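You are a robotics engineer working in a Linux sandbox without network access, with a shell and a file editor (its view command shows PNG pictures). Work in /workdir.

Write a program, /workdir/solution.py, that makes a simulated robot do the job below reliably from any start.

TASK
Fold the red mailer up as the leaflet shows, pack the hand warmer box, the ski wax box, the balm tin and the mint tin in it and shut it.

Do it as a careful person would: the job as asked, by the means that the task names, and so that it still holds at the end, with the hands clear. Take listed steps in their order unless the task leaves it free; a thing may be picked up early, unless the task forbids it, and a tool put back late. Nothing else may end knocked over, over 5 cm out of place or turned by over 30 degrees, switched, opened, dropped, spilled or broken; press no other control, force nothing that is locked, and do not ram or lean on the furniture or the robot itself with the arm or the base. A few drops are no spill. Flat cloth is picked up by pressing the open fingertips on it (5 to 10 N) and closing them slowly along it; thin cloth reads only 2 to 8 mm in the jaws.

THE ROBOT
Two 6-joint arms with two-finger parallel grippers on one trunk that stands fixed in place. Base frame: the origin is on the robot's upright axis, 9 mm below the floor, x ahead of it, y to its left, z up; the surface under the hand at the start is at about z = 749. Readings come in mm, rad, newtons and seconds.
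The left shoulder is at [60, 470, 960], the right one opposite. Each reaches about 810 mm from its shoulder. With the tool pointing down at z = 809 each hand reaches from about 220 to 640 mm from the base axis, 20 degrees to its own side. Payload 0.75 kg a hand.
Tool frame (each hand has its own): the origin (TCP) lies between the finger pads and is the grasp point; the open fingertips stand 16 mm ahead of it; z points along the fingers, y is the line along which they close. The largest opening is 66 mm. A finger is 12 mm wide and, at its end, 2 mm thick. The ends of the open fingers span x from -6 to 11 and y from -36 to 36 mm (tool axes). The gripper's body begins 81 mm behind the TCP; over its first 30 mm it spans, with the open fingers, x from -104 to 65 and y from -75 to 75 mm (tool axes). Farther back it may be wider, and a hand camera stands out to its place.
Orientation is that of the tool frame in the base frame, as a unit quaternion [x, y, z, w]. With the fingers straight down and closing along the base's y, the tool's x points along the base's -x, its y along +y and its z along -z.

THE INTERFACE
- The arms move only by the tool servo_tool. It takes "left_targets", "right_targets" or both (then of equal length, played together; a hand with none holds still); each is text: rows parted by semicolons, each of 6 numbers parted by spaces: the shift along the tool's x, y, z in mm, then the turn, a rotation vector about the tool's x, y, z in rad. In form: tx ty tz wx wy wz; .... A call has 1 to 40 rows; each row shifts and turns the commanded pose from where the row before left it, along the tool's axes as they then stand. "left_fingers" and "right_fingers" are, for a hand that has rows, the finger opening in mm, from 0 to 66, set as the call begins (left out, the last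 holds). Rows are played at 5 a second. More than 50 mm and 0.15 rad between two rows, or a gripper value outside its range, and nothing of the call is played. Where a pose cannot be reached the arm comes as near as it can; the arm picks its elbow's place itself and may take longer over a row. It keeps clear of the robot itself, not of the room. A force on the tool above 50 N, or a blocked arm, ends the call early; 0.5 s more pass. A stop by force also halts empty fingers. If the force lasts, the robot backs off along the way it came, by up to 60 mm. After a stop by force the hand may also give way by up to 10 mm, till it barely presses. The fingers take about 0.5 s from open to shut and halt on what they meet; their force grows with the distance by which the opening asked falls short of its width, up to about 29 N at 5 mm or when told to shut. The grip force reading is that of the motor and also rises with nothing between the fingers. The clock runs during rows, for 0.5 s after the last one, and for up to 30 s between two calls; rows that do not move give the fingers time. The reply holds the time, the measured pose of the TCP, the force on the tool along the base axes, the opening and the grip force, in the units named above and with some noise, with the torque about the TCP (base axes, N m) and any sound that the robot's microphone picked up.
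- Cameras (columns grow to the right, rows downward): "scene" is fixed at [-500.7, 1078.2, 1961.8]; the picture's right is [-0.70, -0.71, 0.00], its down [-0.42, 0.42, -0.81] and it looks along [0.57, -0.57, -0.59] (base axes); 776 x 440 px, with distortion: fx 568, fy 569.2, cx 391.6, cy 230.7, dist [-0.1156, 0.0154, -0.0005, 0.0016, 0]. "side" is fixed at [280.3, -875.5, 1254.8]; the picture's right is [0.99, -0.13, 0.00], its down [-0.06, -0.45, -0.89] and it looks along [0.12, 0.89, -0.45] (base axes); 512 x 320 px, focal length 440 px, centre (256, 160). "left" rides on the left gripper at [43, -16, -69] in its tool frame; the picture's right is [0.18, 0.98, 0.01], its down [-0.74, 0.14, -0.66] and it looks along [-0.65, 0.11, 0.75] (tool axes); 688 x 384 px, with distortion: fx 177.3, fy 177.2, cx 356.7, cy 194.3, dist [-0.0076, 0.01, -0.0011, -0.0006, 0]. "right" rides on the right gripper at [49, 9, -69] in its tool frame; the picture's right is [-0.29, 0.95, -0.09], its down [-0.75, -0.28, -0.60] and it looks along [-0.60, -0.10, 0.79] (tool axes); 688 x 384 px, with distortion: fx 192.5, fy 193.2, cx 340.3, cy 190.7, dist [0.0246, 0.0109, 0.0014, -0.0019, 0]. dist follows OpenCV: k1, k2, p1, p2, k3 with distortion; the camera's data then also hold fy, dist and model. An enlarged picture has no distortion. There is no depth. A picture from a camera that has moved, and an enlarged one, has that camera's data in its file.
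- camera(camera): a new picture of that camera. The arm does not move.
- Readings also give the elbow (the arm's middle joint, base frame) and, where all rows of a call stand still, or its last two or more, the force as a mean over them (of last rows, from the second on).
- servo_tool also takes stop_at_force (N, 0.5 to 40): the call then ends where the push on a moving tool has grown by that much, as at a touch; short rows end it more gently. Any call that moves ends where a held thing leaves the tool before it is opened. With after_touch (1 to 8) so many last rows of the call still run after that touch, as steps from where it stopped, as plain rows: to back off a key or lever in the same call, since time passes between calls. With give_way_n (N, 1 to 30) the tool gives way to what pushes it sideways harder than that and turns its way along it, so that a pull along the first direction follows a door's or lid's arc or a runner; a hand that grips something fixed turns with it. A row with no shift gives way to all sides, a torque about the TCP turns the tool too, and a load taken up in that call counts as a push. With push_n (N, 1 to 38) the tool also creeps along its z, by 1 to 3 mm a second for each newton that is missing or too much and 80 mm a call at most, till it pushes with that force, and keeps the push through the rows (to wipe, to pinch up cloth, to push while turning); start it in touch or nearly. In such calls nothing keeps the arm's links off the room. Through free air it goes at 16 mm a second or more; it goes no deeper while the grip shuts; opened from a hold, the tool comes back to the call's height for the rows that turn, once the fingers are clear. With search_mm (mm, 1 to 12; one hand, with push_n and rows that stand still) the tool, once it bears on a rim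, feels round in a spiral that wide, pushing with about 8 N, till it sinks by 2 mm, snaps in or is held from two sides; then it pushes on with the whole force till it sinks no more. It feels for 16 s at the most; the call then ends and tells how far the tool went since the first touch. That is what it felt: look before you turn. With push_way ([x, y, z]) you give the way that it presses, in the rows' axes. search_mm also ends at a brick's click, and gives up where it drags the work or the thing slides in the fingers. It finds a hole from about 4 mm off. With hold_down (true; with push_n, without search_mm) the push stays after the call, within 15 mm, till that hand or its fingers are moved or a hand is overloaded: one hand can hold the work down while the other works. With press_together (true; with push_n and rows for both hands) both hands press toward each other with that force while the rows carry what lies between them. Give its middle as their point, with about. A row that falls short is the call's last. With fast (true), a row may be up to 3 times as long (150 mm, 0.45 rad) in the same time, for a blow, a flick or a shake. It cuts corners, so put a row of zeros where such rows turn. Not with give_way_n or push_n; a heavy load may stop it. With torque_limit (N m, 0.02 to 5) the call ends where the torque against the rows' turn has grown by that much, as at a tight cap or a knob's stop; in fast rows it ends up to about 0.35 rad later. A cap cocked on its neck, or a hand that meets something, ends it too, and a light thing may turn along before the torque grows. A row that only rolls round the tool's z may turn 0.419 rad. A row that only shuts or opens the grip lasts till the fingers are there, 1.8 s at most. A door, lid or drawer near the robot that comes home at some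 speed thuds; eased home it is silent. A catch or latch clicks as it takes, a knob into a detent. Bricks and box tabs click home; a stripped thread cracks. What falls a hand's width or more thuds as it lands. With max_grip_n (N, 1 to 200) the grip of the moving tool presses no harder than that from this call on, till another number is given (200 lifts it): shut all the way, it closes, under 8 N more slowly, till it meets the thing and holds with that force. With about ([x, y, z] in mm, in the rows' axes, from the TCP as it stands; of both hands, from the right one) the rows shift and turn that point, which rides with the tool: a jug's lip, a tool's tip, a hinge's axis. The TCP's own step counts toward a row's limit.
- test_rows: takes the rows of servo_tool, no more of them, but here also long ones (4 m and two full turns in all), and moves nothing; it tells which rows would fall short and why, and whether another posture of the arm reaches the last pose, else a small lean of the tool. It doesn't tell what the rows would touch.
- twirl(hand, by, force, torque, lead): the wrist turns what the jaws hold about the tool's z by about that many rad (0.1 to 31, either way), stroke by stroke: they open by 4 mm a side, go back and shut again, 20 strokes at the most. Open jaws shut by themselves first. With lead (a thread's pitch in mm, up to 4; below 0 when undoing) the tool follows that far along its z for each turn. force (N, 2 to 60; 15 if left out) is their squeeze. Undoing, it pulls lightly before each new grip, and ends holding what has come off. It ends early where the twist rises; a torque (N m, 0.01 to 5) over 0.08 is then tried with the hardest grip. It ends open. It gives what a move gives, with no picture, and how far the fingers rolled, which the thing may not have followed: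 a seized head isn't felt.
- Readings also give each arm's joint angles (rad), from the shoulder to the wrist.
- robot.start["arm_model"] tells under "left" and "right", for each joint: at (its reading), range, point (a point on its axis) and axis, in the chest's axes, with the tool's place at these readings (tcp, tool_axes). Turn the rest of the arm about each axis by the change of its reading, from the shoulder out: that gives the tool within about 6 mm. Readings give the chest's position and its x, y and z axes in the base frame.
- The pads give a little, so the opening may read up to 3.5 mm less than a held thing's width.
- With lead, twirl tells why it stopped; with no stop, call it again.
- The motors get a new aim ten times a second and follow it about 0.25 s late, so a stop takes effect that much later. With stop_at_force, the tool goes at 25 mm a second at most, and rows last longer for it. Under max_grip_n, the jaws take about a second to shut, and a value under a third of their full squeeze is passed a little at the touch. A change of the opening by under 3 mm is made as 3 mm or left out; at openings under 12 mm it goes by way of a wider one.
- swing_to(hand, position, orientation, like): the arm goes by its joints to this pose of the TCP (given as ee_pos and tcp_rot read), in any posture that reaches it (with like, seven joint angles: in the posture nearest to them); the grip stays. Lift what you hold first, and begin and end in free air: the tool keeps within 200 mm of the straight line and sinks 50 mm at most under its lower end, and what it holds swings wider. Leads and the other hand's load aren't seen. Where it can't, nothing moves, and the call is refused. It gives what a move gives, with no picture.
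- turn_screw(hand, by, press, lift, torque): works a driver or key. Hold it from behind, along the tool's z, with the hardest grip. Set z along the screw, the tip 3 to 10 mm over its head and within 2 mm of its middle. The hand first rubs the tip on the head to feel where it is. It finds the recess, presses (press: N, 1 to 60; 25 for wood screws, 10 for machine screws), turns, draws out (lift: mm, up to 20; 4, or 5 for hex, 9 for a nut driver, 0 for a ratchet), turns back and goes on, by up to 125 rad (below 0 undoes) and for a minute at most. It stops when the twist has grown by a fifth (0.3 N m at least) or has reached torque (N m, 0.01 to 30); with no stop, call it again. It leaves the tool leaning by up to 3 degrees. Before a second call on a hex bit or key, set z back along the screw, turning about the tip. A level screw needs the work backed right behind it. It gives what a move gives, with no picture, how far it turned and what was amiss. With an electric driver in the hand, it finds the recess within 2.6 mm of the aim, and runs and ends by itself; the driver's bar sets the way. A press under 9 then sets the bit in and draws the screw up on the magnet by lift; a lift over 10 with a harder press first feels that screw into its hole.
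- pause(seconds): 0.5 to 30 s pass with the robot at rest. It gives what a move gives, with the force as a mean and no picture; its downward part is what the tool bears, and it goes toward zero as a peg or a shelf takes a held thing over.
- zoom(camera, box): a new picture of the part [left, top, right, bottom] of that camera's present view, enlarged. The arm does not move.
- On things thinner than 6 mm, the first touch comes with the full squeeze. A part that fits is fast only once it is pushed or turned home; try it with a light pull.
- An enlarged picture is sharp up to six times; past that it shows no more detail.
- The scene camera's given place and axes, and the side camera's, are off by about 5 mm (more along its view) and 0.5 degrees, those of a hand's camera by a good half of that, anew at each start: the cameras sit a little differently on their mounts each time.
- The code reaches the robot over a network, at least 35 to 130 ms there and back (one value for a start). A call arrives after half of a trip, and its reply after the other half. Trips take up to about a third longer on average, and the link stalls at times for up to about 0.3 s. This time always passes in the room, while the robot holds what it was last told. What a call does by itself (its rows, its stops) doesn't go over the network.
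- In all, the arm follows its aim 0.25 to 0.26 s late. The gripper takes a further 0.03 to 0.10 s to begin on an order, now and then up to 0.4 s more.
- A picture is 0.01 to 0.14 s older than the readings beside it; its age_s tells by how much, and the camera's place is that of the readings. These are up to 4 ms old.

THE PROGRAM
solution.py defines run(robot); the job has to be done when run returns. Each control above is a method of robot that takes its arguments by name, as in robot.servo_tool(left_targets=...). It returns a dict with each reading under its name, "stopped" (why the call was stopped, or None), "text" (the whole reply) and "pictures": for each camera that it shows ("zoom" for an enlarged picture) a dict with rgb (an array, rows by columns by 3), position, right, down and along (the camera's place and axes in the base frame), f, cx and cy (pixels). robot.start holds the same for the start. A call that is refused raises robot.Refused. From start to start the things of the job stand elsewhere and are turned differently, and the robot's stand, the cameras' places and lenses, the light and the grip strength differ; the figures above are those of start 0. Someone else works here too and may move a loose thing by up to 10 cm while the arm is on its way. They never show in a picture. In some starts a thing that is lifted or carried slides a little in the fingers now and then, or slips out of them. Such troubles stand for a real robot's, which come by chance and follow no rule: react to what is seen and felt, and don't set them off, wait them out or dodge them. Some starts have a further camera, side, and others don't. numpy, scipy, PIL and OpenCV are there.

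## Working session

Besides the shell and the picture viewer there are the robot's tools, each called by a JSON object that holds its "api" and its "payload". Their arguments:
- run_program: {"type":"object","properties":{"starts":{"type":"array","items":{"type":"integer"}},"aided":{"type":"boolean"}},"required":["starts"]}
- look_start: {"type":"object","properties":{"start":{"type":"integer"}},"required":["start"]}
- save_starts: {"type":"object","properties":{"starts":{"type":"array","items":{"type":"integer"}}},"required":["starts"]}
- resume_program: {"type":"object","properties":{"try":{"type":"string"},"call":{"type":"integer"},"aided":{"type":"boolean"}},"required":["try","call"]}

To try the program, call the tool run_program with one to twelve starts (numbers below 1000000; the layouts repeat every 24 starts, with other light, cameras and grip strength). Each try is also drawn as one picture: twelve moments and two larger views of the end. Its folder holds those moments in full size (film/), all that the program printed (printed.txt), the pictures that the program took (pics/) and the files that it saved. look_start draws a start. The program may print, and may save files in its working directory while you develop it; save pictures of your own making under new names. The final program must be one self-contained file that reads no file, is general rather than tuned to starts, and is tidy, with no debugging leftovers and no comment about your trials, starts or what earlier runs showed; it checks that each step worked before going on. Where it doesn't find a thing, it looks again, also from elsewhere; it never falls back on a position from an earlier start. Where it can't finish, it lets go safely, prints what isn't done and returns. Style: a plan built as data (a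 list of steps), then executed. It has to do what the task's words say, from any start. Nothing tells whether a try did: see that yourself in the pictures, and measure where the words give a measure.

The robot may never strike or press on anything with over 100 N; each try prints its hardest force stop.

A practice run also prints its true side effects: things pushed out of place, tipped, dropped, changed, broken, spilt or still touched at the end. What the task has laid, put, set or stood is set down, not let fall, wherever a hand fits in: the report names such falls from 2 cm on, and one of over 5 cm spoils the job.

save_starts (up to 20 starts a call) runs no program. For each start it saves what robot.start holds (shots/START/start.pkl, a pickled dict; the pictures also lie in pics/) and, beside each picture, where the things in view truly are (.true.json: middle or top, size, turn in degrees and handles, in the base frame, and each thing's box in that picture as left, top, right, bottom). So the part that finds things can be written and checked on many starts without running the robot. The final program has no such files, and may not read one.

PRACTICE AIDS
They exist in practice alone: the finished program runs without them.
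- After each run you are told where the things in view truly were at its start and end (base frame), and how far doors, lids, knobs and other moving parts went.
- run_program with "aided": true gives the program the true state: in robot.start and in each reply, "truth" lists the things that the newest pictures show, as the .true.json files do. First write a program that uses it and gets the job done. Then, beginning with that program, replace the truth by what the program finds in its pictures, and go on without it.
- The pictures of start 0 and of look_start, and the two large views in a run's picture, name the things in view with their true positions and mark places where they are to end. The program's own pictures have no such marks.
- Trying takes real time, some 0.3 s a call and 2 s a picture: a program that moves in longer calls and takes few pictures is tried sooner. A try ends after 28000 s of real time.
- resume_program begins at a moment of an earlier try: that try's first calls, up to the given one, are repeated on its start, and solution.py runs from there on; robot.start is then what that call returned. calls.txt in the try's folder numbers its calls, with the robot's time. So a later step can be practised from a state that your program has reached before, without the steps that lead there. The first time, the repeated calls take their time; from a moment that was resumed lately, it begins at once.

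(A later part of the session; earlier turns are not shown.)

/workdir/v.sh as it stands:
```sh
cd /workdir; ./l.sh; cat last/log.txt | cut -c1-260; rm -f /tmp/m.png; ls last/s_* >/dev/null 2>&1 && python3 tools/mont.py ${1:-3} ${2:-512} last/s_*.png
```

```bash
cd /workdir && cat src/60_folds.py src/65_packer.py
```

```text
# ---------------------------------------------------------------- folding the walls

class Folder(Handler):
    """The moves that make a tray of the blank. The mailer is so light that it always has to be held."""

    def __init__(self, robot):
        super().__init__(robot)
        self.flattened = 0           # how often the front wall has been folded as far as it goes

    def lead_by_ear(self, wall, sides, angles):
        """Fold the front or back wall up by an ear. angles: of the ear and the wall; the crease sets at the third."""
        def pinching(hand, side):
            ear, s = wall + " ear" + TAG[side], 1 if wall == "back" else -1
            keys = [{ear: a, wall: b} for a, b in angles]
            return Pinch(hand, self.folds, ear, (side * 118, s * 87), 90 - side * (90 - s * 45), *keys)

        way, = self.arrange(lambda: [[pinching(hand, side) for side in sides for hand in HANDS]])
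        self.fold(way, None, 0)
        self.look(way.hand, *way.folds)

    def lift_wall(self, wall):
        """No finger gets under a flat wall, so first an ear is lifted, and then the wall by it."""
        def lifted():
            return [side for side in TAG if self.folds[wall + " ear" + TAG[side]] > LIFTED]

        def choices():
            return [self.cranking(wall + " ear+") + self.cranking(wall + " ear-")]

        if lifted():
            return self.lead_by_ear(wall, lifted(), ((60, self.folds[wall]), (30, 40), (0, 95), (10, 60)))
        way = self.rate(*choices(), self.box, 0.15)[1] or self.arrange(choices)[0]
        if not lifted():
            self.crank(way)

    def raise_front(self):
        """Fold the front wall far over the floor, so that it springs back no farther than upright."""
        def choices():
            keys = {"front": max(50, self.folds["front"])}, {"front": 138}, {"front": 144}, {"front": 92}
            return [[Pinch(hand, self.folds, "front", (-30 * SIDE[hand], -88), -90 - skew * SIDE[hand], *keys)
                     for hand in HANDS for skew in (0, 30)]]

        if self.folds["front"] < RAISED:
            return self.lift_wall("front")
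        way, = self.arrange(choices)
        self.fold(way, None, 22)
        self.flattened += 1
        self.look(way.hand, "front", "front ear+", "front ear-")

    def raise_back(self):
        if self.folds["back"] < RAISED:
            return self.lift_wall("back")
        self.lead_by_ear("back", TAG, ((10, max(58, self.folds["back"])), (0, 80), (0, 140), (0, 78)))

    def steadying(self, side, route=()):
        """Ways for the hand on one side to hold the front wall upright."""
        keys = {}, {"front": 88}
        return [Pinch(WORKER[side], self.folds, "front", (side * 50, -85), -90 + side * 25, *keys, route=route)]

    def fold_ears(self, side):
        """Sweep both ears of a side far in with the shut fingertips, while the other hand holds the front wall."""
        def sweep(wall, y):
            def at(angle, out):
                return outside_point({wall: walls[wall], ear: angle}, ear, (side * (90 + out), y), 2)

            ear = wall + " ear" + TAG[side]
            first = min(self.folds[ear], 20)
            tips = [at(first - 22, 70), at(first - 35, 40)] + [at(angle, 35) for angle in np.linspace(first, 150, 11)]
            return [tool_at(p, (side, 0, 1), EY) for p in tips + [at(110, 35), at(80, 38), (side * 155, 0, 30)]]

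        hand, walls = WORKER[side], {"front": 88, "back": self.folds["back"]}
        way = Way(hand, sweep("back", 71.5) + sweep("front", -71.5), 0)
        _, hold = self.arrange(lambda: [[way], self.steadying(-side)])
        self.pinch(hold)
        self.lead_on(hold)
        self.begin([way])
        self.folds.update(dict.fromkeys(ears(side), 82))
        for poses in np.split(way.poses, 2):
            self.work({hand: poses[:-3]}, step=10)
            self.wait(SETTING)
            self.work({hand: poses[-3:]}, step=10)
        self.let_go(hold.hand)
        self.look(hand, *ears(side), "back")

    def crease_strip(self, side):
        """Slide the fingers along a side strip to its top crease, and fold both that and the strip's foot. The other
        hand tips the mailer, so that a finger gets under the strip."""
        def at_top(outer, slope, out=57.0):
            x, _, z = turn(-EY, outer) @ EX * out + (93.3, 0, 1.4)
            return scoop_pose(side, x, z, slope)

        hand = WORKER[side]
        scoop = [scoop_pose(side, x, z, 45) for x, z in ((244, 38), (240, 22), (194, 22), (175, 40))] + [at_top(35, 45)]
        bend = [at_top(50, 52), at_top(68, 68), at_top(85, 85), at_top(70, 92, 58), at_top(50, 100, 59),
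                at_top(30, 108, 60), at_top(10, 112, 60), at_top(30, 105, 60), at_top(45, 98, 60)]
        way = Way(hand, scoop + bend + [backed(bend[-1], 75)], 4)
        way.scenes = [card(self.folds, *strip(side))] * len(way.poses)
        tipped = pose(p=PANELS["back"][1]) @ pose(turn(EX, -13)) @ pose(p=-PANELS["back"][1])
        _, hold = self.arrange(lambda: [[way], self.steadying(-side, [tipped])])
        self.pinch(hold)
        self.lead_on(hold)
        self.begin([way], 38)
        self.work({hand: scoop[1:3]}, step=8)
        self.work({hold.hand: hold.legs[0][-1:]}, step=8)
        if side * self.arms[hand].lag() @ self.box[:3, 0] > 8:
            raise Trouble("the fingers met the side strip's edge")
        self.work({hand: scoop[3:]}, step=8, opening=22)
        self.grip(hand, 0)
        if not 0.8 < self.arms[hand].width < 4.5:
            raise Trouble("the fingers missed the side strip")
        self.folds.update(zip(strip(side), (30, 57, 2)))
        self.work({hand: bend[:-2]})
        self.wait(SETTING)
        self.work({hand: bend[-2:]})
        self.let_go(hand, 24, 75)
        self.let_go(hold.hand)
        self.look(hand, *strip(side)[:2])

    def roll_strip(self, side):
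        """Raise a side strip and roll it in over the ears till its tab clicks home. The ears are low enough only
        while the front and back walls stand upright, so the other hand holds up the back wall."""
        def by_ear():
            keys = {}, {ear: 80, "back": max(72, self.folds["back"])}, {"back": 90}
            return Pinch(OTHER[hand], self.folds, ear, (-side * 117, 87), 90 + side * 34, *keys)

        hand, outer, ear = WORKER[side], self.folds["outer" + TAG[side]], "back ear" + TAG[-side]
        rise = [straddle(side, *angles) for angles in np.linspace((min(outer, 70) - 12, 57, 2), (84, 69, 2), 6)]
        roll = [straddle(side, 88, 78, 5)] + [straddle(side, 90, 90, angle) for angle in np.linspace(10, 64, 4)]
        way = Way(hand, [backed(rise[0][0], 15)] + [T for T, _ in rise + roll] + [wall_grip(side, 17, lean=-10)], 30)
        way.scenes = [card({**self.folds, "back": 90}, *strip(side), *ears(side), "floor", "front")] * len(way.poses)
        if ear in self.fast:
            _, hold = self.arrange(lambda: [[way], [Pinch(OTHER[hand], self.folds, *by_side_wall(-side))]])
            self.pinch(hold)
            self.work({hold.hand: hold.poses[2:3]}, push=(0, 0, -3))
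        else:
            _, hold = self.arrange(lambda: [[way], [by_ear()]])
            self.pinch(hold)
            self.work({hold.hand: hold.legs[0]})
        self.begin([way], rise[-1][1])
        self.work({hand: [T for T, _ in rise]}, step=10, loose=True)
        if ear not in self.fast:
            self.work({hold.hand: hold.legs[1]})
        self.heard = ""
        self.folds.update(zip(strip(side), (52, 57, 62)))
        for T, opening in roll:
            self.work({hand: [T]}, opening=opening, step=8, loose=True, max_grip_n=10)
        self.seat_tab(side)
        self.let_go(hold.hand, 28)
        self.look(hand, *strip(side)[::2], *ears(-side))

    def seat_tab(self, side):
        """Squeeze a rolled wall at its foot, rock it and let it go, till its tab clicks; then press it home."""
        def work(T, **options):
            self.work({WORKER[side]: [T] * 3}, step=4, loose=True, **options)

        for lean in (8, 8, 12, 12, 15, 15):
            work(wall_grip(side, 15, 26, lean=-4), opening=26)
            work(wall_grip(side, 15, 14, lean=lean), opening=0, max_grip_n=18)
            work(wall_grip(side, 17, lean=-lean))
            work(wall_grip(side, 15), push=(0, 0, -20))
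            work(wall_grip(side, 16))
            work(wall_grip(side, 17), opening=26)
            if "click" in self.heard:
                self.fast |= {*strip(side), *ears(side), "front", "back"}
                self.folds.update(dict.fromkeys(self.fast, 89.5))
                break
        work(backed(wall_grip(side, 17), 70))
        if "click" in self.heard:
            on_top = pose(p=(-side * 1.5, 0, 0)) @ wall_grip(side, 63)
            work(raised(on_top, 12), opening=0)
            work(on_top)
            work(on_top, push=(0, 0, -8))
            self.wait(SETTING)
            work(raised(on_top, 25))

    def roll_side(self, side):
        outer, top, inner = strip(side)
        if self.folds[outer] < 15 and min(self.folds[ear] for ear in ears(side)) < 55:
            self.fold_ears(side)
        elif self.folds[top] + self.folds[inner] < 32:
            self.crease_strip(side)
        else:
            self.roll_strip(side)


def strip(side):
    return [name + TAG[side] for name in ("outer", "top", "inner")]


def ears(side):
    return [name + TAG[side] for name in ("front ear", "back ear")]
# ---------------------------------------------------------------- packing and shutting

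LID_PLACE = vec(440, -50, -113)      # of the mailer, so that the hand on the left wing stays clear of the robot

# The shut fingers lie on edge across the left wall; a flat fingertip would get caught in its creases.
ON_WALL = tool_at((-90, 1, 66), turn(EZ, 25) @ turn(EY, 26) @ -EX, turn(EZ, 25) @ EY)
HOLDING_DOWN = Way("left", [raised(backed(ON_WALL, 30), 10), raised(ON_WALL, 9), ON_WALL], 0)


class Packer(Folder):
    """The moves that fill the tray and shut its lid."""

    def __init__(self, robot):
        super().__init__(robot)
        self.pressed_home = False    # whether the lid was felt to go right down

    def in_the_way(self):
        return [good for good in self.goods
                if good.seat is None and np.abs(apply(good.pose, good.points())[:, 1]).min() < WORK_WIDTH]

    def clear_table(self):
        for good in sorted(self.in_the_way(), key=lambda good: -abs(good.pose[1, 3])):
            self.spot(good)
            try:
                self.park(good)
            except NoWay:
                continue

    def pack(self, good, side, under=None):
        """Lay a thing in one half of the tray, lengthwise from front to back. A long one is slid against the back
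        wall, so that the tuck flap has room in front of it."""
        self.spot(good)
        if np.all(np.abs(apply(inv(self.box), good.pose[:3, 3])[:2]) < (80, 45)):
            return self.note_packed(good, inv(self.box) @ good.pose)
        rear = 52 - good.size[1] / 2
        x, y, z = (under.seat[0, 3], 6, CARD + Good.height) if under else (side * (53.5 - good.size[0] / 2), rear, CARD)
        hand, down = HANDS[int(good.pose[1, 3] < 0)], min(y, max(0.5, rear - 7))
        route = [pose(p=at) for at in ((-SIDE[hand] * 215, -25, LIFT), (-SIDE[hand] * 160, -25, 72), (x, -10, 72),
                                       (x, down, 72), (x, down, z + 8), (x, y, z + 3), (x, y, z))]
        self.arrange(lambda: [[Way(hand, [grasp(T, 21) for T in route], 60, rolls=ROLLS[:1])]])
        self.mind_things(but=good)
        way = self.rate(self.carrying_ways(good, self.box @ route, (22, 27), rolls=ROLLS[:1]), BASE)[1]
        if way is None:
            return self.fetch(good)
        self.carry(good, way, exactly=True)
        self.note_packed(good, route[-1])
        self.look(hand)
        if np.linalg.norm((self.box @ good.seat - way.note[-1])[:3, 3]) > 15:
            good.pose, good.seat = raised(way.note[-1], -z), None
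            self.contents.pop()
            raise Trouble("the mailer has moved while the %s was put in" % good.name)

    def note_packed(self, good, seat):
        good.pose, good.seat = None, seat
        self.contents.append(apply(seat, good.points()))
        self.mind_things()

    def fold_flaps(self):
        """Fold the tuck flap and the lid's wings in, each while the other hand holds a wing."""
        def by_wing(side):
            wing = "wing" + TAG[side]
            return Pinch(WORKER[side], self.folds, wing, (side * 114, 172), 90 - side * 55, {}, {wing: 112}, {wing: 60},
                         rolls=[ROLLS[side < 0]])

        right, left = by_wing(1), by_wing(-1)
        tuck = Pinch("left", self.folds, "tuck", (-58, 240), 158, {}, {"tuck": 116}, {"tuck": 64})
        self.arrange(lambda: [[right], [left], [tuck]])
        self.pinch(right)
        if self.folds["tuck"] < 40:
            self.fold(tuck, first=False)
        self.pinch(left, first=False)
        self.lead_on(left)
        self.lead_on(right)
        for hand in HANDS:
            self.let_go(hand)
        self.look("right", "tuck", "wing+", "wing-")

    def is_tucked(self):
        return self.folds["lid"] > 64 and self.folds["lid"] + self.folds["tuck"] > 155

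    def closing(self):
        """A way to shut the lid with one fingertip on it and one on the tuck flap, near the wall that is held down;
        its note holds, for each pose, the lid's angle and the opening."""
        def astride(lid, tuck, out=35, opening=None, slope=None):
            folds = {**self.folds, "lid": max(lid, self.folds["lid"] - 1), "tuck": tuck}
            on_tuck = outside_point(folds, "tuck", (-40, 208.5 + out))
            on_lid = outside_point(folds, "lid", (-40, 175.5))
            across = unit(on_tuck - on_lid) if slope is None else turn(EX, slope) @ -EY
            opening = opening or np.linalg.norm(on_tuck - on_lid)
            return tool_at(on_lid + across * opening / 2, np.cross(across, EX) + 0.35 * EX, across), (lid, opening)

        tuck = max(50, self.folds["tuck"])
        folding = ((43, tuck), (44, tuck + 12), (45, 90), (47, 105), (51, 122), (59, 123), (65, 118), (72, 107, 27),
                   (73, 90, 35, 40, 14))
        lowering = (78, 90, 35, 60, 2), (84, 90, 35, 60, 0), (90, 90, 35, 60, 0)
        poses, note = zip(*(astride(*key) for key in folding * (not self.is_tucked()) + lowering))
        return Way("right", [backed(poses[0], 35), *poses], note[0][1], [NOTHING] * 2, note=note)

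    def hold_down(self):
        self.begin([HOLDING_DOWN])
        self.work({"left": HOLDING_DOWN.poses[1:]}, step=5)
        self.work({"left": HOLDING_DOWN.poses[2:]}, push=(0, 0, -15))

    def tuck_wings(self):
        """Lower the lid with its wings held in, till the side walls keep them. The left hand goes on holding it."""
        def poked(folds, off=0):
            """The finger's flank meets the wing's edge; a push on its face would spin the mailer."""
            R = turn(EZ, -50)
            return tool_at(outside_point(folds, "wing+", (116, 169), 2.5 + off), R @ (0.8, 0, 0.6), R @ EY)

        def choices():
            keys = ({}, {"wing-": 85, "wing+": self.folds["wing+"] + 6}, {"wing-": 100, "wing+": 78},
                    {"wing-": 96, "wing+": 108}, {"lid": 43}, {"wing-": 92, "wing+": 90})
            pins = [Pinch("left", self.folds, "wing-", (-121, 177), toward, *keys, rolls=ROLLS[1:])
                    for toward in (122, 126, 130)]
            between = sum(pins[0].stages, [])
            behind = poked({**self.folds, "wing+": self.folds["wing+"] - 15}, 12)
            pokes = [behind, *map(poked, between), poked(between[-1], 40)]
            return [pins, [Way("right", pokes, 0, rolls=ROLLS[:1])], [self.closing()], [HOLDING_DOWN]]

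        pin, poke, *_ = self.arrange(choices, LID_PLACE)
        self.pinch(pin, 22)
        self.grip("right", 0)
        self.begin([poke])
        self.work({"left": pin.poses[2:-2], "right": poke.poses[1:-1]}, step=6, loose=True)
        if self.arms["left"].lag()[2] > 10:
            self.work({"left": pin.poses[-3:1:-1], "right": poke.poses[-2:0:-1]}, step=6, loose=True)
            raise Trouble("the lid's wings have not gone in")
        self.work({"right": poke.poses[-1:]}, loose=True)
        self.folds.update(pin.folds)

    def reopen(self):
        """Bend a half shut lid right back, so that it stays open and its tuck flap can be swung in anew."""
        keys = {}, {"lid": -14, "tuck": 52}, {"lid": -2}
        way, _ = self.arrange(lambda: [[Pinch("right", self.folds, "tuck", (60, 238), toward, *keys)
                                        for toward in (10, -5, -20)], [HOLDING_DOWN]])
        self.pinch(way)
        self.hold_down()
        self.lead_on(way, [0])
        self.work({"left": [HOLDING_DOWN.poses[1], pose(p=(-45, -35, 15)) @ ON_WALL]}, step=8)
        self.let_go("right")
        self.folds.update({"wing+": 60, "wing-": 60})
        self.look("right", "lid", "tuck", "wing+", "wing-")

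    def lower_lid(self, close):
        """Where the lid stays behind, press harder; where that does not help, the tuck flap stands on the front wall
        and is squeezed farther in."""
        press = squeeze = 0
        for T, (lid, opening) in zip(close.poses[1:], close.note):
            for attempt in range(4):
                self.work({"right": [T]}, push=(0, 0, -press), opening=opening - squeeze * (lid < 70), step=6,
                          loose=True, max_grip_n=15)
                lag = self.arms["right"].lag()[2]
                if lid < 55 or lag < 2 + attempt:
                    break
                press, squeeze = min(press + 0.4 * lag, 8), max(squeeze, 4 * min(attempt, 2))

    def shut(self):
        """Bend the tuck flap in behind the front wall and press the lid down."""
        is_open = self.folds["lid"] < 30
        if is_open:
            self.tuck_wings()
        elif self.is_tucked():
            self.withdraw("left")
        else:
            return self.reopen()
        close = self.begin([self.closing()])
        self.work({"right": close.poses[1:2]}, step=6)
        if is_open:
            self.let_go("left", 12, 25)
            self.move({"left": [pose(p=self.box[:3, :3] @ (-50, 0, 20)) @ self.arms["left"].true_pose()]})
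            self.look("left", "lid", "tuck", alone=True)
        self.hold_down()
        self.lower_lid(close)
        self.work({"right": [close.poses[-1]] * 2}, push=(0, 0, -8))
        short = self.arms["right"].lag()[2]
        self.pressed_home = short < 7
        self.folds.update({"lid": 91 if self.pressed_home else 91 - short, "tuck": 90})
        self.work({"left": HOLDING_DOWN.poses[::-1]}, step=8)
        self.wait(SETTING)
        self.work({"right": [raised(close.poses[-1], 60)]})
        self.look("right", "lid", "tuck", "wing+", "wing-")

    def release(self):
        """Open each hand that is at work and draw it back."""
        for hand, arm in self.arms.items():
            around = np.vstack([self.card_points(), self.things])
            if self.clearance(hand, arm.q, arm.width, around) < 15:
                with contextlib.suppress(Trouble):
                    self.swing(hand, arm.q)
                    self.grip(hand, min(66, arm.width + 18))
                T = arm.true_pose()
                for away in (backed(T, 60), raised(backed(T, 35), 25), raised(T, 50), backed(T, 25)):
                    with contextlib.suppress(Trouble):
                        self.swing(hand, arm.q)
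                        self.move({hand: [away]}, step=10, loose=True)
                        break

    def recover(self):
        """After a move has failed: let go and see how things stand."""
        if self.unsure is not None:
            self.release()
            self.mind_things()
            with contextlib.suppress(Trouble):
                self.look("right", *CREASES)
```

```bash
cd /workdir && cat exp/dev3.py; cat tools/res.sh; cat t.sh; cat tools/st.py; ls runs | tail -20; ls runs/094_start109 runs/095_start109; cat runs/094_start109/printed.txt
```

```text
import pickle,traceback,time,sys
np.set_printoptions(precision=1,suppress=True,linewidth=200)
NAMES={'front wall':'front','back wall':'back','lid':'lid','tuck flap':'tuck'}
for a,b in (('left','-'),('right','+')):
    for c,d in (('outer wall','outer'),('wall top','top'),('inner wall','inner'),('front ear','front ear'),('back ear','back ear'),('lid wing','wing')): NAMES[a+' '+c]=d+b
def short(k): return k.replace('front ear','fe').replace('back ear','be').replace('outer','o').replace('inner','i').replace('top','t').replace('wing','w').replace('front','F').replace('back','B')
LOG=open('log.txt','w',buffering=1)
def say(*a): LOG.write(' '.join(map(str,a))+'\n')
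def print(*a): say('##',*a)
SHOWN={};SPLIT=();STOP_AFTER=3;STOP_AT=None;STATE=None;STATES=None
class Stop(Exception): pass
class Count:
    def __init__(s,r): s.r=r;s.n=0;s.start=r.start;s.Refused=r.Refused
    def __getattr__(s,k):
        def f(**a): s.n+=1;return getattr(s.r,k)(**a)
        return f
Plain=Packer
class Packer(Plain):
    def __init__(s,robot):
        global P;P=s
        s.tfolds=dict.fromkeys(CREASES,0.);s.titems={};s.tbox=None;s.shots=[];s.off=np.eye(4);s.troubles=0;s.states={};s.m=None
        super().__init__(Count(robot))
        if STATE: s.restore(pickle.loads(STATE))
        s.take(robot.start)
    def state(s):
        d={k:v for k,v in s.__dict__.items() if k not in ('robot','arms','latest','shots','goods','states','last','heard','unsure')}
        d['goods']=[g.__dict__ for g in s.goods];d['unsure']=s.unsure.data[::2].astype(np.float32) if s.unsure else None;d['arms']={h:a.__dict__ for h,a in s.arms.items()};d['n']=s.robot.n
        return pickle.dumps(d)
    def restore(s,d):
        for g,v in zip(s.goods,d.pop('goods')): g.__dict__.update(v)
        for h,v in d.pop('arms').items(): s.arms[h].__dict__.update(v)
        s.robot.n=d.pop('n')+2;s.__dict__.update(d);s.contents=[apply(g.seat,g.points()) for g in s.goods if g.seat is not None];s.unsure=cKDTree(s.unsure);s.screens=s.screens or [s.stand[[1,16,494,509]]] if len(s.stand) else []
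    def take(s,r):
        super().take(r);s.t=r.get('time_s',0);s.fresh=set();s.last=r;s.truth(r)
        ex=[l for l in r['text'].split('\n') if not l.startswith(('left_','right_','time_s','chest','left joints','right joints','stops so'))]
        if ex: say('  TEXT',str(ex).replace('; the commanded pose is now the measured one','')[:160])
    def truth(s,r):
        for t in r.get('truth',[]):
            if t['name']=='red mailer': s.tbox=pose(turn(EZ,t['yaw']),(*t['centre'][:2],t['centre'][2]-1.4));s.m=(t['centre'],t['yaw'],t['tilt'])
            elif 'now' in t: s.tfolds[NAMES[t['name'][11:]]]=t['now'];s.fresh.add(NAMES[t['name'][11:]])
            elif 'centre' in t:
                o=s.titems.get(t['name'],t);s.titems[t['name']]=t
                if np.abs(vec(*o['centre'])-t['centre']).max()>2: say('  moved',t['name'],t['centre'],t['yaw'],t.get('tilt'),'in box',apply(inv(s.tbox),t['centre']))
    def photograph(s,hand,margin=4):
        r=s.robot.camera(camera=hand);pic=r['pictures'][hand];s.truth(r)
        s.shots.append(dict(hand=hand,pic={**pic,'rgb':None},n=s.robot.n,arms={h:(a.q,a.width) for h,a in s.arms.items()},t=s.t,tbox=s.tbox,tfolds=dict(s.tfolds),fresh=set(s.fresh),x=s.unknowns(),items=dict(s.titems),off=s.off,why=[f.name for f in traceback.extract_stack()][-6:]))
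        s.shots[-1]['png']=cv2.imencode('.png',np.asarray(pic['rgb']))[1]
        view=s.latest[hand]=View(pic,s.arms[hand]);s.screen(view,margin)
        if hand in s.redness: view.judge(*s.redness[hand])
        return view
    def calibrate(s):
        v=super().calibrate()
        if s.m: s.off=s.box@inv(s.tbox);say('# cal',s.box[:3,3]-s.tbox[:3,3])
        return v
    def err(s,least=0):
        if not s.m: return ''
        D=inv(s.off@s.tbox)@s.box;return ('d%d,%d,%d'%tuple(np.round([*D[:2,3],heading(D)])) if np.abs([*D[:2,3],heading(D)]).max()>=least else '')+(' tilt%d'%s.m[2] if s.m[2]>1 else '')
    def look(s,h,*c,**kw):
        n=len(s.shots);who=sys._getframe(1).f_code.co_name;t0=time.process_time();x0=s.unknowns()
        try: super().look(h,*c,**kw)
        finally:
            for sh in s.shots[n:]: sh['look']=(n,c,x0)
            fr=set().union(*[sh['fresh'] for sh in s.shots[n:]])
            say('# %s c%d t%d v%d:%d cpu%d'%(who,s.robot.n,s.t,n,len(s.shots)-n,time.process_time()-t0),'(%.0f %.0f %.0f)'%tuple(s.unknowns()[:3]),s.err(),' '.join('%s=%.0f'%(short(k),v)+('/%.0f'%s.tfolds[k] if k in fr and abs(v-s.tfolds[k])>3 else '') for k,v in s.folds.items() if (k in c and len(c)<16) or (k in fr and abs(v-s.tfolds[k])>5) or abs(v-x0[4+CREASES.index(k)])>5))
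        s.states[s.robot.n]=s.state()
        if STOP_AT and STOP_AT(s): raise Stop()
    def glance(s,h):
        try: super().glance(h)
        finally: say('   glance v%d'%(len(s.shots)-1))
    def spot(s,g):
        n=len(s.shots);super().spot(g);t=s.titems.get(g.name)
        if t: say(' spot',g.name,len(s.shots)-n,g.pose[:2,3]-apply(s.off,t['centre'])[:2],g.size-t['size'][1::-1],'%.0f'%((heading(g.pose)-t['yaw'])%180-90))
    def misplacement(s,h,g,place):
        r=None
        try: r=super().misplacement(h,g,place);return r
        finally:
            t=s.titems.get(g.name);say(' mis v%d'%(len(s.shots)-1),g.name,r is not None and r@place[:3,:2],t and apply(inv(place)@s.off,t['centre']),t and t.get('tilt'));s.shots[-1]['mis']=(g.name,g.size,place)
    def play(s,aims,*a,**k):
        f=sys._getframe(1)
        while f.f_code.co_name in ('move','work','grip','bear_down'): f=f.f_back
        while f.f_code.co_name in SPLIT and len(next(iter(aims.values())))>4:
            super().play({h:p[:4] for h,p in aims.items()},*a,**k);s.line('.',aims);aims={h:p[4:] for h,p in aims.items()}
        try: super().play(aims,*a,**k)
        finally:
            if f.f_code.co_name not in ('look','travel','spot','look_round'):
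                s.line(f.f_code.co_name,HANDS if f.f_code.co_name=='lower_lid' else aims)
    def swing(s,h,q):
        super().swing(h,q);a=s.arms[h]
        if np.linalg.norm(a.lag())>9 and sys._getframe(1).f_code.co_name=='travel': say('  SWING c%d'%s.robot.n,h,a.lag(),np.degrees(a.aim),np.degrees(a.q-a.aim),s.last.get(h+'_force'))
    def line(s,name,hands):
        for h in hands:
            a=s.arms[h]
            if np.linalg.norm(a.lag())>14: say('  LAG',h,np.degrees(a.aim).round(),np.degrees(a.q-a.aim),s.last.get(h+'_force'))
        ch={k:v for k,v in s.tfolds.items() if abs(v-SHOWN.get(k,0))>=1.5};SHOWN.update(ch)
        say('  ',name[:5],'c%d'%s.robot.n,*['%s %d,%d,%d w%.1f'%(h[0],*np.round(tip_of(inv(s.box)@a.true_pose())-tip_of(inv(s.box)@a.true_pose(a.aim))),a.width) for h in hands for a in [s.arms[h]]],s.err(3),' '.join('%s=%.0f'%(short(k),v) for k,v in ch.items()));SHOWN['name']=name
    def recover(s):
        e=sys.exc_info()[1];say('## at',[(f.name,f.lineno) for f in traceback.extract_tb(e.__traceback__)][1:],'c%d'%s.robot.n)
        s.troubles+=1
        if s.troubles>=STOP_AFTER: raise Stop()
        super().recover()
plain_run=run
def run(robot):
    global STATE
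    if STATES: STATE=min(STATES,key=lambda d:abs(pickle.loads(d)['t']-robot.start['time_s']))
    if STATE: robot.start['pictures']={h:robot.camera(camera=h)['pictures'][h] for h in HANDS};d=pickle.loads(STATE)['arms'];[robot.start.setdefault(h+k,v) for h in HANDS for k,v in (('_joint angles',np.insert(d[h]['q']*vec(*[-SIDE[h],1,1,-SIDE[h],1,-SIDE[h]]),2,0)),('_gripper_width',66),('_force',[0,0,0]))]
    try: plain_run(robot)
    except Stop: say('## stop')
    except Exception as e: say('## CRASH',traceback.format_exc()[-900:])
    pickle.dump(dict(shots=P.shots,x=P.unknowns(),redness=P.redness,start=robot.start),open('shots.pkl','wb'));pickle.dump(P.states,open('states.pkl','wb'))
# res.sh RUN_startN CALL [RUN_startN CALL ...]: build a solution that resumes from the states saved at those calls (picked by time)
cd /workdir; python3 -c "
import pickle,sys;a=sys.argv[1:];print('STATES=%r'%[pickle.load(open('runs/%s/states.pkl'%r,'rb'))[int(c)] for r,c in zip(a[::2],a[1::2])])" "$@" > /tmp/s.py; ./mk.sh exp/dev3.py /tmp/s.py /tmp/o.py
# t.sh < script : run an offline script with tools/st.py loaded
cd /workdir; export OMP_NUM_THREADS=1 OPENBLAS_NUM_THREADS=1; f=$(mktemp /tmp/tXXXX.py); (echo "exec(open('/workdir/tools/st.py').read())"; cat) > $f; timeout 560 python3 -u $f "$@"
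"from st import *; P=state('062_start3',649)  -> offline Packer with the saved state (src as it is now)"
import glob,pickle,types,sys
exec(''.join(open(f).read()+'\n\n' for f in sorted(glob.glob('/workdir/src/*.py'))),globals())
np.set_printoptions(precision=1,suppress=True,linewidth=200)
def state(run,call=None):
    D=pickle.load(open('/workdir/runs/%s/states.pkl'%run,'rb'));d=pickle.loads(D[max(k for k in D if call is None or k<=call)])
    st=pickle.load(open('/workdir/runs/%s/shots.pkl'%run,'rb'))['start']
    P=Packer(types.SimpleNamespace(start=st))
    for g,v in zip(P.goods,d.pop('goods')): g.__dict__.update(v)
    for h,v in d.pop('arms').items(): P.arms[h].__dict__.update(v)
    P.__dict__.update(d);P.unsure=cKDTree(P.unsure)
    if len(P.stand) and not P.screens: P.screens=[P.stand[[1,16,494,509]]]
    return P
class Got(Exception): pass
def parts(P,f,*a):
    "the ways that a move hands to arrange"
    def grab(ch): raise Got(ch())
    P.arrange=grab
    try: f(*a)
    except Got as g: return g.args[0]
    finally: del P.arrange
def why(P,way,box=None):
    box=P.box if box is None else box;arm=P.arms[way.hand]
    for r,roll in enumerate(way.rolls):
        for room,q in arm.postures(box@way.dense@roll):
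            if room<-25: continue
            path=arm.follow(box@way.poses@roll,q)[0]
            print(' ',way.hand,'roll',r,'room %.0f'%room,'gaps',[round(P.clearance(way.hand,at,way.opening,np.vstack([apply(box,s),P.things]),False,False)) for at,s in zip(path,way.scenes)])
def limits(P,way,box=None):
    "which limit is the tightest along a way"
    box=P.box if box is None else box;arm=P.arms[way.hand];out=[]
    for r,roll in enumerate(way.rolls):
        for room,q in arm.postures(box@way.dense@roll):
            if room<-30: continue
            L=[]
            for k,T in enumerate(box@way.dense@roll):
                q,spare=arm.readings_for(T,q);m=np.degrees(np.minimum(q-JOINT_LOW,JOINT_HIGH-q))
                L+=[((spare-3)/1.5,'reach',k),(m.min(),'j%d'%m.argmin(),k),(math.degrees(abs(q[4]))*1.2-6,'sing',k),(2*arm.off_platform(q),'plat',k)]
            b={}
            for v,n,k in sorted(L): b.setdefault(n,(v,k))
            out.append('r%d '%r+' '.join('%s %.0f@%d'%(n,*v) for n,v in list(b.items())[:3]))
    return way.hand[0]+' n%d '%len(way.dense)+' | '.join(out)
def shots(run,idx,P=None):
    "views of a run, judged and screened as they were"
    S=pickle.load(open('/workdir/runs/%s/shots.pkl'%run,'rb'));P=P or state(run);V=[]
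    for i in idx:
        sh=S['shots'][i];P.adopt(sh['x'])
        for h,(q,w) in sh['arms'].items(): P.arms[h].q,P.arms[h].width=q,w
        v=View({**sh['pic'],'rgb':cv2.imdecode(sh['png'],-1)},P.arms[sh['hand']]);P.screen(v);v.judge(*S['redness'][sh['hand']]);v.sh=sh;V.append(v)
    return P,V
def xtrue(v):
    x=v.sh['x'].copy();T=v.sh['off']@v.sh['tbox'];x[:3]=*T[:2,3],heading(T);x[FOLDS]=[v.sh['tfolds'][c] for c in CREASES];return x
def draw(P,V,x,cols=3,w=500,what='rgb'):
    ims=[]
    for v in V:
        poses=P.seen_poses(v,x);_,_,px,out=v.contour(poses);m=v.silhouette(poses);ys,xs=np.nonzero(m)
        im=(v.rgb*(0.5+0.5*v.clear[...,None]) if what=='rgb' else np.dstack([v.evidence*127+128]*3)).astype(np.uint8);im=cv2.resize(im,None,fx=4,fy=4,interpolation=cv2.INTER_CUBIC)
        if len(px):
            wrong=(v.sample(v.evidence,px[:,None]+out[:,None]*[[-2],[2]])*vec(-1,1)>0.5).any(-1);off=v.edges(px,out,2)
            for p,wr,o in zip(px,wrong,off): cv2.circle(im,tuple(((p+.5)*4).astype(int).tolist()),2,(0,0,255) if wr else (0,255,0) if abs(o)<1.5 else (255,255,0),-1)
        c=int(xs.min()+xs.max())*2,int(ys.min()+ys.max())*2;r=int(max(np.ptp(xs),np.ptp(ys)*4/3))*2+50
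        im=cv2.getRectSubPix(im,(2*r,r*3//2),c);ims.append(cv2.resize(im,(w,w*3//4),interpolation=cv2.INTER_AREA))
    ims+=[ims[0]*0]*(-len(ims)%cols);cv2.imwrite('/tmp/m.png',np.vstack([np.hstack(ims[i:i+cols]) for i in range(0,len(ims),cols)])[...,::-1])
def gaps(way,folds,skip=()):
    "nearest panels along a way, per roll"
    ps=panel_poses(folds)
    for r,roll in enumerate(way.rolls):
        L=sorted((hand_gap(T@roll,way.opening,apply(ps[n],CARD_POINTS[n])).min()-1.4,n,k) for k,T in enumerate(way.poses) for n in PANELS if n not in skip);b={}
        for v,n,k in L: b.setdefault(n,(v,k))
        print('  roll',r,', '.join('%s %.0f@%d'%(n,*v) for n,v in list(b.items())[:4]))
def bestplace(P,ps,n=1500,c=(420,-40,-100),s=(40,70,20)):
    "the placement with the most joint room"
    def m(at,least):
        w=99
        for ways in ps:
            if w>least: w=min(w,max(r for way in ways for roll in way.rolls for r,_ in P.arms[way.hand].postures(P.placed(*at)@way.dense@roll,least)))
        return w
    b=(-60,vec(*c));rng=np.random.default_rng(0)
    for k in range(n):
        at=rng.normal(c,s) if k<n/2 else rng.normal(b[1],vec(*s)/6);v=m(at,b[0])
        if v>b[0]: b=(v,at)
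    return b
def fake(p):
    "attach the kinematic stand-in"
    global P;P=p;src=open('/workdir/tools/fake.py').read();exec(src[src.index('class Fake'):src.index('def setup')],globals())
    P.robot=Fake(P);P.robot.w={h:a.width for h,a in P.arms.items()}
    def look(h,*a,alone=False): alone or P.withdraw(OTHER[h]);P.withdraw(h)
    P.look=look;P.spot=lambda g:look('left');P.glance=P.check_place=lambda *a:None;P.latest=dict.fromkeys(HANDS);P.misplacement=lambda *a:np.zeros(3);return P
092_start53
092_start55
092_start57
092_start65
092_start80
093_start44
094_start100
094_start102
094_start106
094_start107
094_start108
094_start109
094_start110
094_start111
094_start112
094_start117
094_start118
094_start97
095_start106
095_start109
runs/094_start109:
calls.txt
film
film.png
pics
printed.txt
solution.py

runs/095_start109:
calls.txt
film
film.png
log.txt
pics
printed.txt
shots.pkl
solution.py
states.pkl
While trying to find the mailer and the things to pack: the left hand finds no place to look from.
While trying to fold the front wall up: the fingers missed the card.
While trying to fold the front wall up: a move was cut short: stopped in row 6 (right hand): the force on the tool passed its limit at 69 N (the readings are from after the stop).
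While trying to fold the front wall up: a move was cut short: stopped in row 6 (right hand): the force on the tool passed its limit at 71 N (the readings are from after the stop).
While trying to fold the front wall up: a move was cut short: stopped in row 6 (right hand): the force on the tool passed its limit at 79 N (the readings are from after the stop).
While trying to fold the front wall up: a move was cut short: stopped in row 6 (right hand): the force on the tool passed its limit at 67 N (the readings are from after the stop).
While trying to fold the front wall up: a move was cut short: stopped in row 6 (right hand): the force on the tool passed its limit at 75 N (the readings are from after the stop).
Not done: fold the front wall up; fold the back wall up; fold the left ears in; fold the right ears in; raise the right side wall and roll it in; raise the left side wall and roll it in; pack the hand warmer box; pack the ski wax box; pack the balm tin; pack the mint tin; fold the tuck flap and the lid's wings; shut the lid.
```

```bash
cd /workdir && wc -l runs/094_start109/calls.txt; cut -c1-200 runs/094_start109/calls.txt | tail -n 130 | head -100
```

```text
365 runs/094_start109/calls.txt
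236 380.8 s pause
237 380.9 s camera
238 382.0 s servo_tool
239 383.4 s servo_tool
240 384.4 s servo_tool
241 391.1 s servo_tool
242 393.5 s servo_tool
243 395.1 s servo_tool
244 396.0 s swing_to
245 396.8 s swing_to
246 397.9 s servo_tool
247 399.3 s servo_tool
248 400.9 s servo_tool
249 404.1 s swing_to
250 406.0 s swing_to
251 407.1 s pause
252 407.2 s camera
253 409.4 s swing_to
254 411.9 s swing_to
255 413.0 s pause
256 413.1 s camera
257 418.2 s swing_to
258 419.7 s swing_to
259 420.9 s servo_tool
260 422.1 s pause
261 422.2 s camera
262 424.0 s servo_tool
263 425.5 s servo_tool
264 426.3 s swing_to
265 427.5 s servo_tool
266 428.4 s swing_to
267 430.4 s servo_tool
268 432.3 s swing_to
269 434.8 s swing_to
270 436.2 s servo_tool
271 437.3 s pause
272 437.4 s camera
273 440.2 s swing_to
274 442.3 s swing_to
275 443.4 s pause
276 443.5 s camera
277 449.7 s swing_to
278 450.9 s servo_tool
279 452.0 s pause
280 452.1 s camera
281 454.2 s servo_tool
282 455.1 s swing_to
283 456.3 s servo_tool
284 457.1 s swing_to
285 459.2 s servo_tool
286 462.2 s swing_to
287 463.4 s servo_tool
288 464.6 s pause
289 464.7 s camera
290 469.1 s swing_to
291 470.2 s pause
292 470.3 s camera
293 476.6 s swing_to
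294 477.9 s servo_tool
295 479.0 s pause
296 479.1 s camera
297 481.1 s servo_tool
298 482.0 s swing_to
299 483.2 s servo_tool
300 484.0 s swing_to
301 486.1 s servo_tool
302 488.1 s swing_to
303 489.4 s servo_tool
304 490.5 s pause
305 490.6 s camera
306 494.6 s swing_to
307 495.7 s pause
308 495.8 s camera
309 500.9 s swing_to
310 503.1 s swing_to
311 504.3 s servo_tool
312 505.4 s pause
313 505.5 s camera
314 507.3 s servo_tool
315 508.1 s swing_to
316 509.3 s servo_tool
317 510.2 s swing_to
318 512.2 s servo_tool
319 514.7 s swing_to
320 516.0 s servo_tool
321 517.0 s pause
322 517.1 s camera
323 520.2 s swing_to
324 521.9 s swing_to
325 523.5 s swing_to
326 524.6 s pause
327 524.8 s camera
328 529.7 s swing_to
329 531.1 s swing_to
330 533.0 s swing_to
331 534.3 s servo_tool
332 535.5 s pause
333 535.6 s camera
334 537.4 s servo_tool
335 538.2 s swing_to
```

```bash
cd /workdir && cat src/45_sight.py
```

```text
# ---------------------------------------------------------------- finding the mailer and the arms' errors
# All unknowns stand in one vector (mm and degrees): the mailer's x, y and turn, the table's height, the creases,
# and for each arm its joints' zeros, its shoulder's place and its camera's seat.

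PLACE, TABLE, FOLDS = slice(0, 3), 3, slice(4, 20)
ERRORS = {"left": slice(20, 35), "right": slice(35, 50)}
ERROR_SPREAD = vec(2, 0.6, 0.6, 3, 3, 3, 2, 2.5, 2, 3.5, 3.5, 4.5, 0.3, 0.3, 0.3)
FOLD_LIMITS = [92 if crease == "lid" else 110 for crease in CREASES]
WOBBLE = vec(0.35, 0.35, 0.35, 0.001, 0.001, 0.001)       # of a hand's camera from picture to picture, mm and rad
PLATFORM = block((-200, 170), (-650, 650), (770, 835))
LABEL = block((-68, 68), (118, 195), (0,))


@functools.lru_cache(maxsize=64)
def stacked_panel_poses(angles):
    return np.array(list(panel_poses(dict(zip(CREASES, angles))).values()))


def blank_cover(points, margin=2):
    """Which 2-D points of the mailer frame the flat blank covers."""
    return np.max([inside_by(panel[3], points) for panel in PANELS.values()], 0) > -margin


class Sight(Rig):
    """Looks at the mailer with the hands' cameras and fits its outline."""

    def __init__(self, robot):
        super().__init__(robot)
        self.errors = np.zeros(30)
        self.redness = {}            # for each hand's camera: of the table and of the card
        self.latest = {hand: View(robot.start["pictures"][hand], self.arms[hand]) for hand in HANDS}
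        self.seen = None             # the unknowns as they were last made out
        self.fast = set()            # the creases that a tab has locked
        self.lost = False            # whether the last look failed
        self.screens = []            # corners of things against which the mailer cannot be made out
        self.contents = []           # for each thing that is packed, points on it in the mailer's frame

    def placed(self, x, y, yaw):
        return pose(turn(EZ, yaw), (x, y, self.table))

    def unknowns(self):
        return np.r_[self.box[:2, 3], heading(self.box), self.table, [self.folds[c] for c in CREASES], self.errors]

    def adopt(self, x):
        self.table, self.errors = x[TABLE], x[20:].copy()
        self.box, self.folds = self.placed(*x[PLACE]), dict(zip(CREASES, x[FOLDS]))
        for hand, arm in self.arms.items():
            arm.zero, arm.shift = np.radians(x[ERRORS[hand]][:6]), x[ERRORS[hand]][6:9]

    def camera(self, view, x=None):
        e = (self.unknowns() if x is None else x)[ERRORS[view.hand]]
        return (pose(p=e[6:9]) @ forward(view.hand, view.q + np.radians(e[:6])) @ view.mount
                @ pose(rot(np.radians(e[12:])), e[9:12]))

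    def seen_poses(self, view, x, camera=None):
        """The panels' poses in the frame of the camera."""
        camera = self.camera(view, x) if camera is None else camera
        return inv(camera) @ pose(turn(EZ, x[2]), x[[0, 1, TABLE]]) @ stacked_panel_poses(tuple(x[FOLDS]))

    def find_blank(self, pictures):
        """The rough place of the flat blank: where its shape best matches the red in all pictures, seen from above."""
        cell = 8.0
        ground = np.dstack(np.mgrid[-150:1050:cell, -750:750:cell])
        patch = np.dstack(np.mgrid[-320:321:cell, -320:321:cell])
        maps = []
        for name, picture in pictures.items():
            view = View(picture)
            pixels = view.pixels(apply(inv(view.given), np.dstack([ground, ground[..., 0] * 0 + self.table])))
            redness, lit = view.sample(view.redness, pixels), view.sample(view.rgb, pixels)[..., 0] > 70
            if lit.sum() > 200:
                level = (np.percentile(redness[lit], 40) + max(1.1, np.percentile(redness[lit], 98))) / 2
                maps.append((np.clip((redness - level) * 5, -1, 1) * lit, 9 if name in HANDS else 3))
        best = (0, None)
        for yaw in range(-180, 180, 4):
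            shape = blank_cover(patch @ turn(EZ, yaw)[:2, :2]).astype(np.float32)
            score = sum(cv2.GaussianBlur(cv2.dilate(cv2.filter2D(m.astype(np.float32), -1, shape),
                                                    np.ones((slack, slack))), (0, 0), 1) for m, slack in maps)
            at = np.unravel_index(np.argmax(score), ground.shape[:2])
            best = max(best, (np.max(score) / shape.sum(), (*ground[at], yaw)), key=lambda found: found[0])
        if best[0] < 0.3:
            raise Trouble("the flat mailer is not in sight")
        self.box = self.placed(*best[1])

    def screen(self, view, margin=4, opening=None):
        """Mark in a view what the robot and other things cover."""
        inward, other = inv(self.camera(view)), self.arms[OTHER[view.hand]]
        arm = self.arms[view.hand]
        for corners in hand_hulls(opening or arm.width)[:3]:
            view.hide(apply(inward @ arm.true_pose(view.q), corners), margin)
        joints = [T[:3, 3] for T in links(other.hand, other.q + other.zero)]
        cube = block(*[(-38, 38)] * 3)
        bodies = [apply(other.true_pose(), corners) for corners in hand_hulls(other.width)] + [PLATFORM]
        bodies += [apply(self.box, points) for points in self.contents] + self.screens
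        bodies += [np.vstack([cube + joints[a], cube + joints[b]]) for a, b in ((1, 2), (2, 4))]
        lid = self.box @ panel_poses(self.folds)["lid"]
        if inv(inward @ lid)[2, 3] < 0:
            bodies.append(apply(lid, LABEL))
        for corners in bodies:
            view.hide(apply(inward, corners))

    def photograph(self, hand, margin=4):
        view = self.latest[hand] = View(self.robot.camera(camera=hand)["pictures"][hand], self.arms[hand])
        self.screen(view, margin)
        if hand in self.redness:
            view.judge(*self.redness[hand])
        return view

    def outlooks(self, hand, target, count, gap, distances=(220, 430), slant=62):
        """Views toward a point that this hand can reach, as yet without a picture."""
        arm, points, found = self.arms[hand], np.vstack([self.card_points()[::3], self.things]), []
        for _ in range(100 * count):
            tilt, around, roll, up = self.random.uniform((0, 0, 0, 8), (slant, 360, 360, 34))
            R = turn(EZ, around) @ turn(EY, 180 - tilt) @ turn(EZ, roll)
            T = pose(R, target - R[:, 2] * self.random.uniform(*distances)) @ pose(turn(EY, up))
            room, q = arm.postures([T @ pose(p=-self.latest[hand].mount[:3, 3])])[self.random.integers(2)]
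            if room > 8 and self.clearance(hand, q, 66, points) > gap:
                view = copy.copy(self.latest[hand])
                view.q, view.clear = q, np.ones_like(view.clear)
                self.screen(view, opening=66)
                found.append(view)
                if len(found) == count:
                    break
        return found

    def visit(self, hand, outlooks, worth, margin=4):
        """Take a picture from the outlook that is worth the most."""
        arm = self.arms[hand]
        for view in sorted(outlooks, key=lambda view: 0.12 * np.abs(view.q - arm.q).sum() - worth(view))[:4]:
            try:
                self.travel(hand, view.q, 66, 1)
            except NoWay:
                continue
            self.wait()
            return self.photograph(hand, margin)
        raise NoWay("the %s hand finds no place to look from" % hand)

    def equations(self, view, x, free, reach=None):
        """Normal equations for the free unknowns from the edges in one view (with no reach: those to be expected),
        and how many edge points agree with x and how many were looked for."""
        camera = self.camera(view, x)
        poses = self.seen_poses(view, x, camera)
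        panel, points, pixels, outward = view.contour(poses)
        if len(pixels) < 5:
            return np.zeros((len(free), len(free))), np.zeros(len(free)), 0, 0
        local = carried(poses[panel], points)
        moved = [carried(self.seen_poses(view, x + 0.01 * (np.arange(len(x)) == k), camera if k < 20 else None)[panel],
                         points) for k in free]
        moved += [apply(pose(rot(e[3:]), e[:3]), local) for e in np.diag(WOBBLE * 0.01)]
        slopes = ((view.pixels(np.array(moved)) - pixels) * outward).sum(-1).T * 100
        slopes = np.c_[slopes, np.full(len(slopes), 0.3)]
        offset = view.edges(pixels, outward, reach) if reach else np.zeros(len(pixels))
        grain = 0.6 + 0.6 * view.focal[0] / local[:, 2]
        weight = np.nan_to_num(1 / (1 + (offset / (0.3 * (reach or 1))) ** 2)) / (grain + 0.1 * (reach or 2)) ** 2
        H, b = (slopes.T * weight) @ slopes, (slopes.T * weight) @ np.nan_to_num(offset)
        n = len(free)
        share = H[:n, n:] @ np.linalg.inv(H[n:, n:] + np.eye(7))
        wrong = view.contradictions(pixels, outward, local[:, 2:]) if reach else 0
        return H[:n, :n] - share @ H[n:, :n], b[:n] - share @ b[n:], (np.abs(offset) < 1.5 * grain).sum(), wrong

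    def fit(self, views, x, expected, spread, reaches=(6, 4, 3, 2, 2)):
        """Fit the unknowns to the edges: the unknowns, how well the free ones are known, and the share of the
        outline that agrees."""
        free, x = np.flatnonzero(spread), x.copy()
        for reach in reaches:
            H, b, right, wrong = map(sum, zip(*(self.equations(view, x, free, reach) for view in views)))
            trust = 1 / (spread[free] ** 2 + 0.3 * (x - expected)[free] ** 2)
            H = H + np.diag(trust)
            x[free] += np.linalg.solve(H, b - trust * (x - expected)[free])
            x[FOLDS] = np.clip(x[FOLDS], -25, FOLD_LIMITS)
        return x, H, right / (right + wrong + 5)

    def search(self, views, x, expected, spread, rounds):
        """A random search for the unknowns that make the silhouettes cover the most red: their score and they."""
        free = np.flatnonzero(spread)
        odds = np.sqrt(spread[free]) / np.sqrt(spread[free]).sum()
        cameras = [self.camera(view, x) for view in views]
        areas = [(2 * np.linalg.norm(C[:3, 3] - self.box[:3, 3]) / v.focal[0]) ** 2 for v, C in zip(views, cameras)]

        def score(y):
            covered = sum(area * np.vdot(view.coarse, view.silhouette(
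                self.seen_poses(view, y, camera if free[-1] < 20 else None), 0.5).astype(np.float32))
                for view, camera, area in zip(views, cameras, areas))
            return covered - 150 * len(views) * np.log1p(((y - expected)[free] / spread[free]) ** 2).sum()

        best = score(x)
        for _ in range(rounds):
            y, picks = x.copy(), self.random.choice(free, self.random.integers(1, 4), p=odds)
            y[picks] += self.random.normal(size=len(picks)) * spread[picks] * 10 ** self.random.uniform(-1.2, 0.5)
            if CHILD.get(picks[0]) in free and self.random.uniform() < 0.4:
                y[CHILD[picks[0]]] -= (y - x)[picks[0]] * self.random.uniform(0.5, 2)
            y[FOLDS] = np.clip(y[FOLDS], -25, FOLD_LIMITS)
            merit = score(y)
            if merit > best:
                best, x = merit, y
        return best, x

    def gain(self, view, x, free, known):
        return np.linalg.slogdet(known + self.equations(view, x, free)[0])[1]

    def learn_colours(self, views, x, slack):
        """Measure the redness of the table and of the card, slack pixels to either side of the expected outline."""
        table, card = [], []
        for view in views:
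            mask = view.silhouette(self.seen_poses(view, x))
            depth = cv2.distanceTransform(mask, cv2.DIST_L2, 3) - cv2.distanceTransform(1 - mask, cv2.DIST_L2, 3)
            usable = (view.clear > 0) & (view.rgb[..., 0] > 55)
            card += list(view.redness[usable & (depth > slack / 2)])
            table += list(view.redness[usable & (depth < -slack) & (depth > -slack - 25)])
        if min(len(card), len(table)) < 100 or np.percentile(card, 60) < np.median(table) + 0.25:
            raise Trouble("the mailer is not where it was first seen")
        self.redness[views[0].hand] = np.median(table), np.percentile(card, 60)
        for view in views:
            view.judge(*self.redness[view.hand])

    def calibrate(self, count=11):
        """Find the arms' errors, the table's height and the blank's place from pictures of the blank from all round."""
        expected, views, hands = self.unknowns(), [], sorted(HANDS, key=lambda hand: -SIDE[hand] * self.box[1, 3])
        x, spread = expected.copy(), np.r_[20, 20, 3, 8, np.zeros(46)]
        for hand in hands:
            self.withdraw(OTHER[hand])
            spread[ERRORS[hand]] = ERROR_SPREAD
            free, own = np.flatnonzero(spread), []
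            known = np.diag(spread[free] ** -2.0) + sum(self.equations(view, x, free)[0] for view in views)
            rough = np.r_[spread[:3] * (not views), np.zeros(47)]
            rough[ERRORS[hand]][[0, 3, 4, 5]] = 3
            for k in range(count):
                outlooks = self.outlooks(hand, apply(self.box, (0, 60, 0)), 25, 90 if k < 2 else 40)
                own.append(self.visit(hand, outlooks, lambda view: self.gain(view, x, free, known), 12))
                self.learn_colours(own, x, 5 if k else 25)
                if k < 3:
                    x = self.search(own, x, expected, rough, 700)[1]
                x, known, agreed = self.fit(views[::3] + own, x, expected, spread, (12, 8, 5, 3, 2)[3 * (k > 4):])
                self.adopt(x)
            views += own
        x, known, agreed = self.fit(views, x, expected, spread, (4, 2, 2))
        if agreed < 0.8:
            raise Trouble("the pictures of the flat mailer do not agree")
        self.adopt(x)
        self.seen = x
        return views

    def glance(self, hand):
        self.wait()
        self.check_place(self.photograph(hand))

    def check_place(self, view):
        """Check in one view that the mailer still lies as it did."""
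        inside = cv2.erode(view.silhouette(self.seen_poses(view, self.unknowns())), np.ones((11, 11))) * view.clear > 0
        if (view.evidence[inside] < -0.5).sum() > 0.18 * (inside.sum() + 500):
            raise Trouble("the mailer has been moved")

    def look(self, first, *changed, alone=False):
        """Find where the mailer lies and how it is folded now. first: the hand that looks first; changed:
        the creases that were worked on; alone: the other hand has to stay where it is."""
        expected, self.lost = self.unknowns(), True
        slack = [0 if c in self.fast else 15 if c in changed else 4 if abs(self.folds[c]) > 4 else 1 for c in CREASES]
        spread = np.r_[12, 12, 6, 0, slack, np.zeros(30)]
        free, x, before, views = np.flatnonzero(spread), expected, np.where(spread, self.seen, expected), []
        known = np.diag(spread[free] ** -2.0)
        for k in range(7):
            hand = first if alone or k % 4 < 2 else OTHER[first]
            try:
                if not alone:
                    self.withdraw(OTHER[hand])
                outlooks = self.outlooks(hand, self.card_points().mean(0), 20, 45 + 10 * k, (240 + 20 * k, 430))
                views.append(self.visit(hand, outlooks, lambda view: self.gain(view, x, free, known)))
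            except NoWay:
                continue
            starts = [x, before] + [expected + (before - expected) * self.random.uniform()
                                    + self.random.normal(size=50) * spread * (1 + k * (np.arange(50) < 3))
                                    for _ in range(5 * (k > 1))]
            x = max((self.search(views, start, expected, spread, 800) for start in starts), key=lambda a: a[0])[1]
            x, known, agreed = self.fit(views, x, expected, spread)
            doubt = np.sqrt(np.diag(np.linalg.inv(known)))[:3]
            if agreed > 0.8:
                self.adopt(x)
                if len(views) > 1 and doubt.max() < 0.5 + 0.1 * k and agreed > 0.95 - 0.025 * k:
                    self.seen, self.lost = x, False
                    return
        raise Trouble("the mailer's shape cannot be made out")


CHILD = {4 + CREASES.index(PANELS[name][0]): 4 + k for k, name in reversed(list(enumerate(CREASES)))
         if PANELS[name][0] != "floor"}
```

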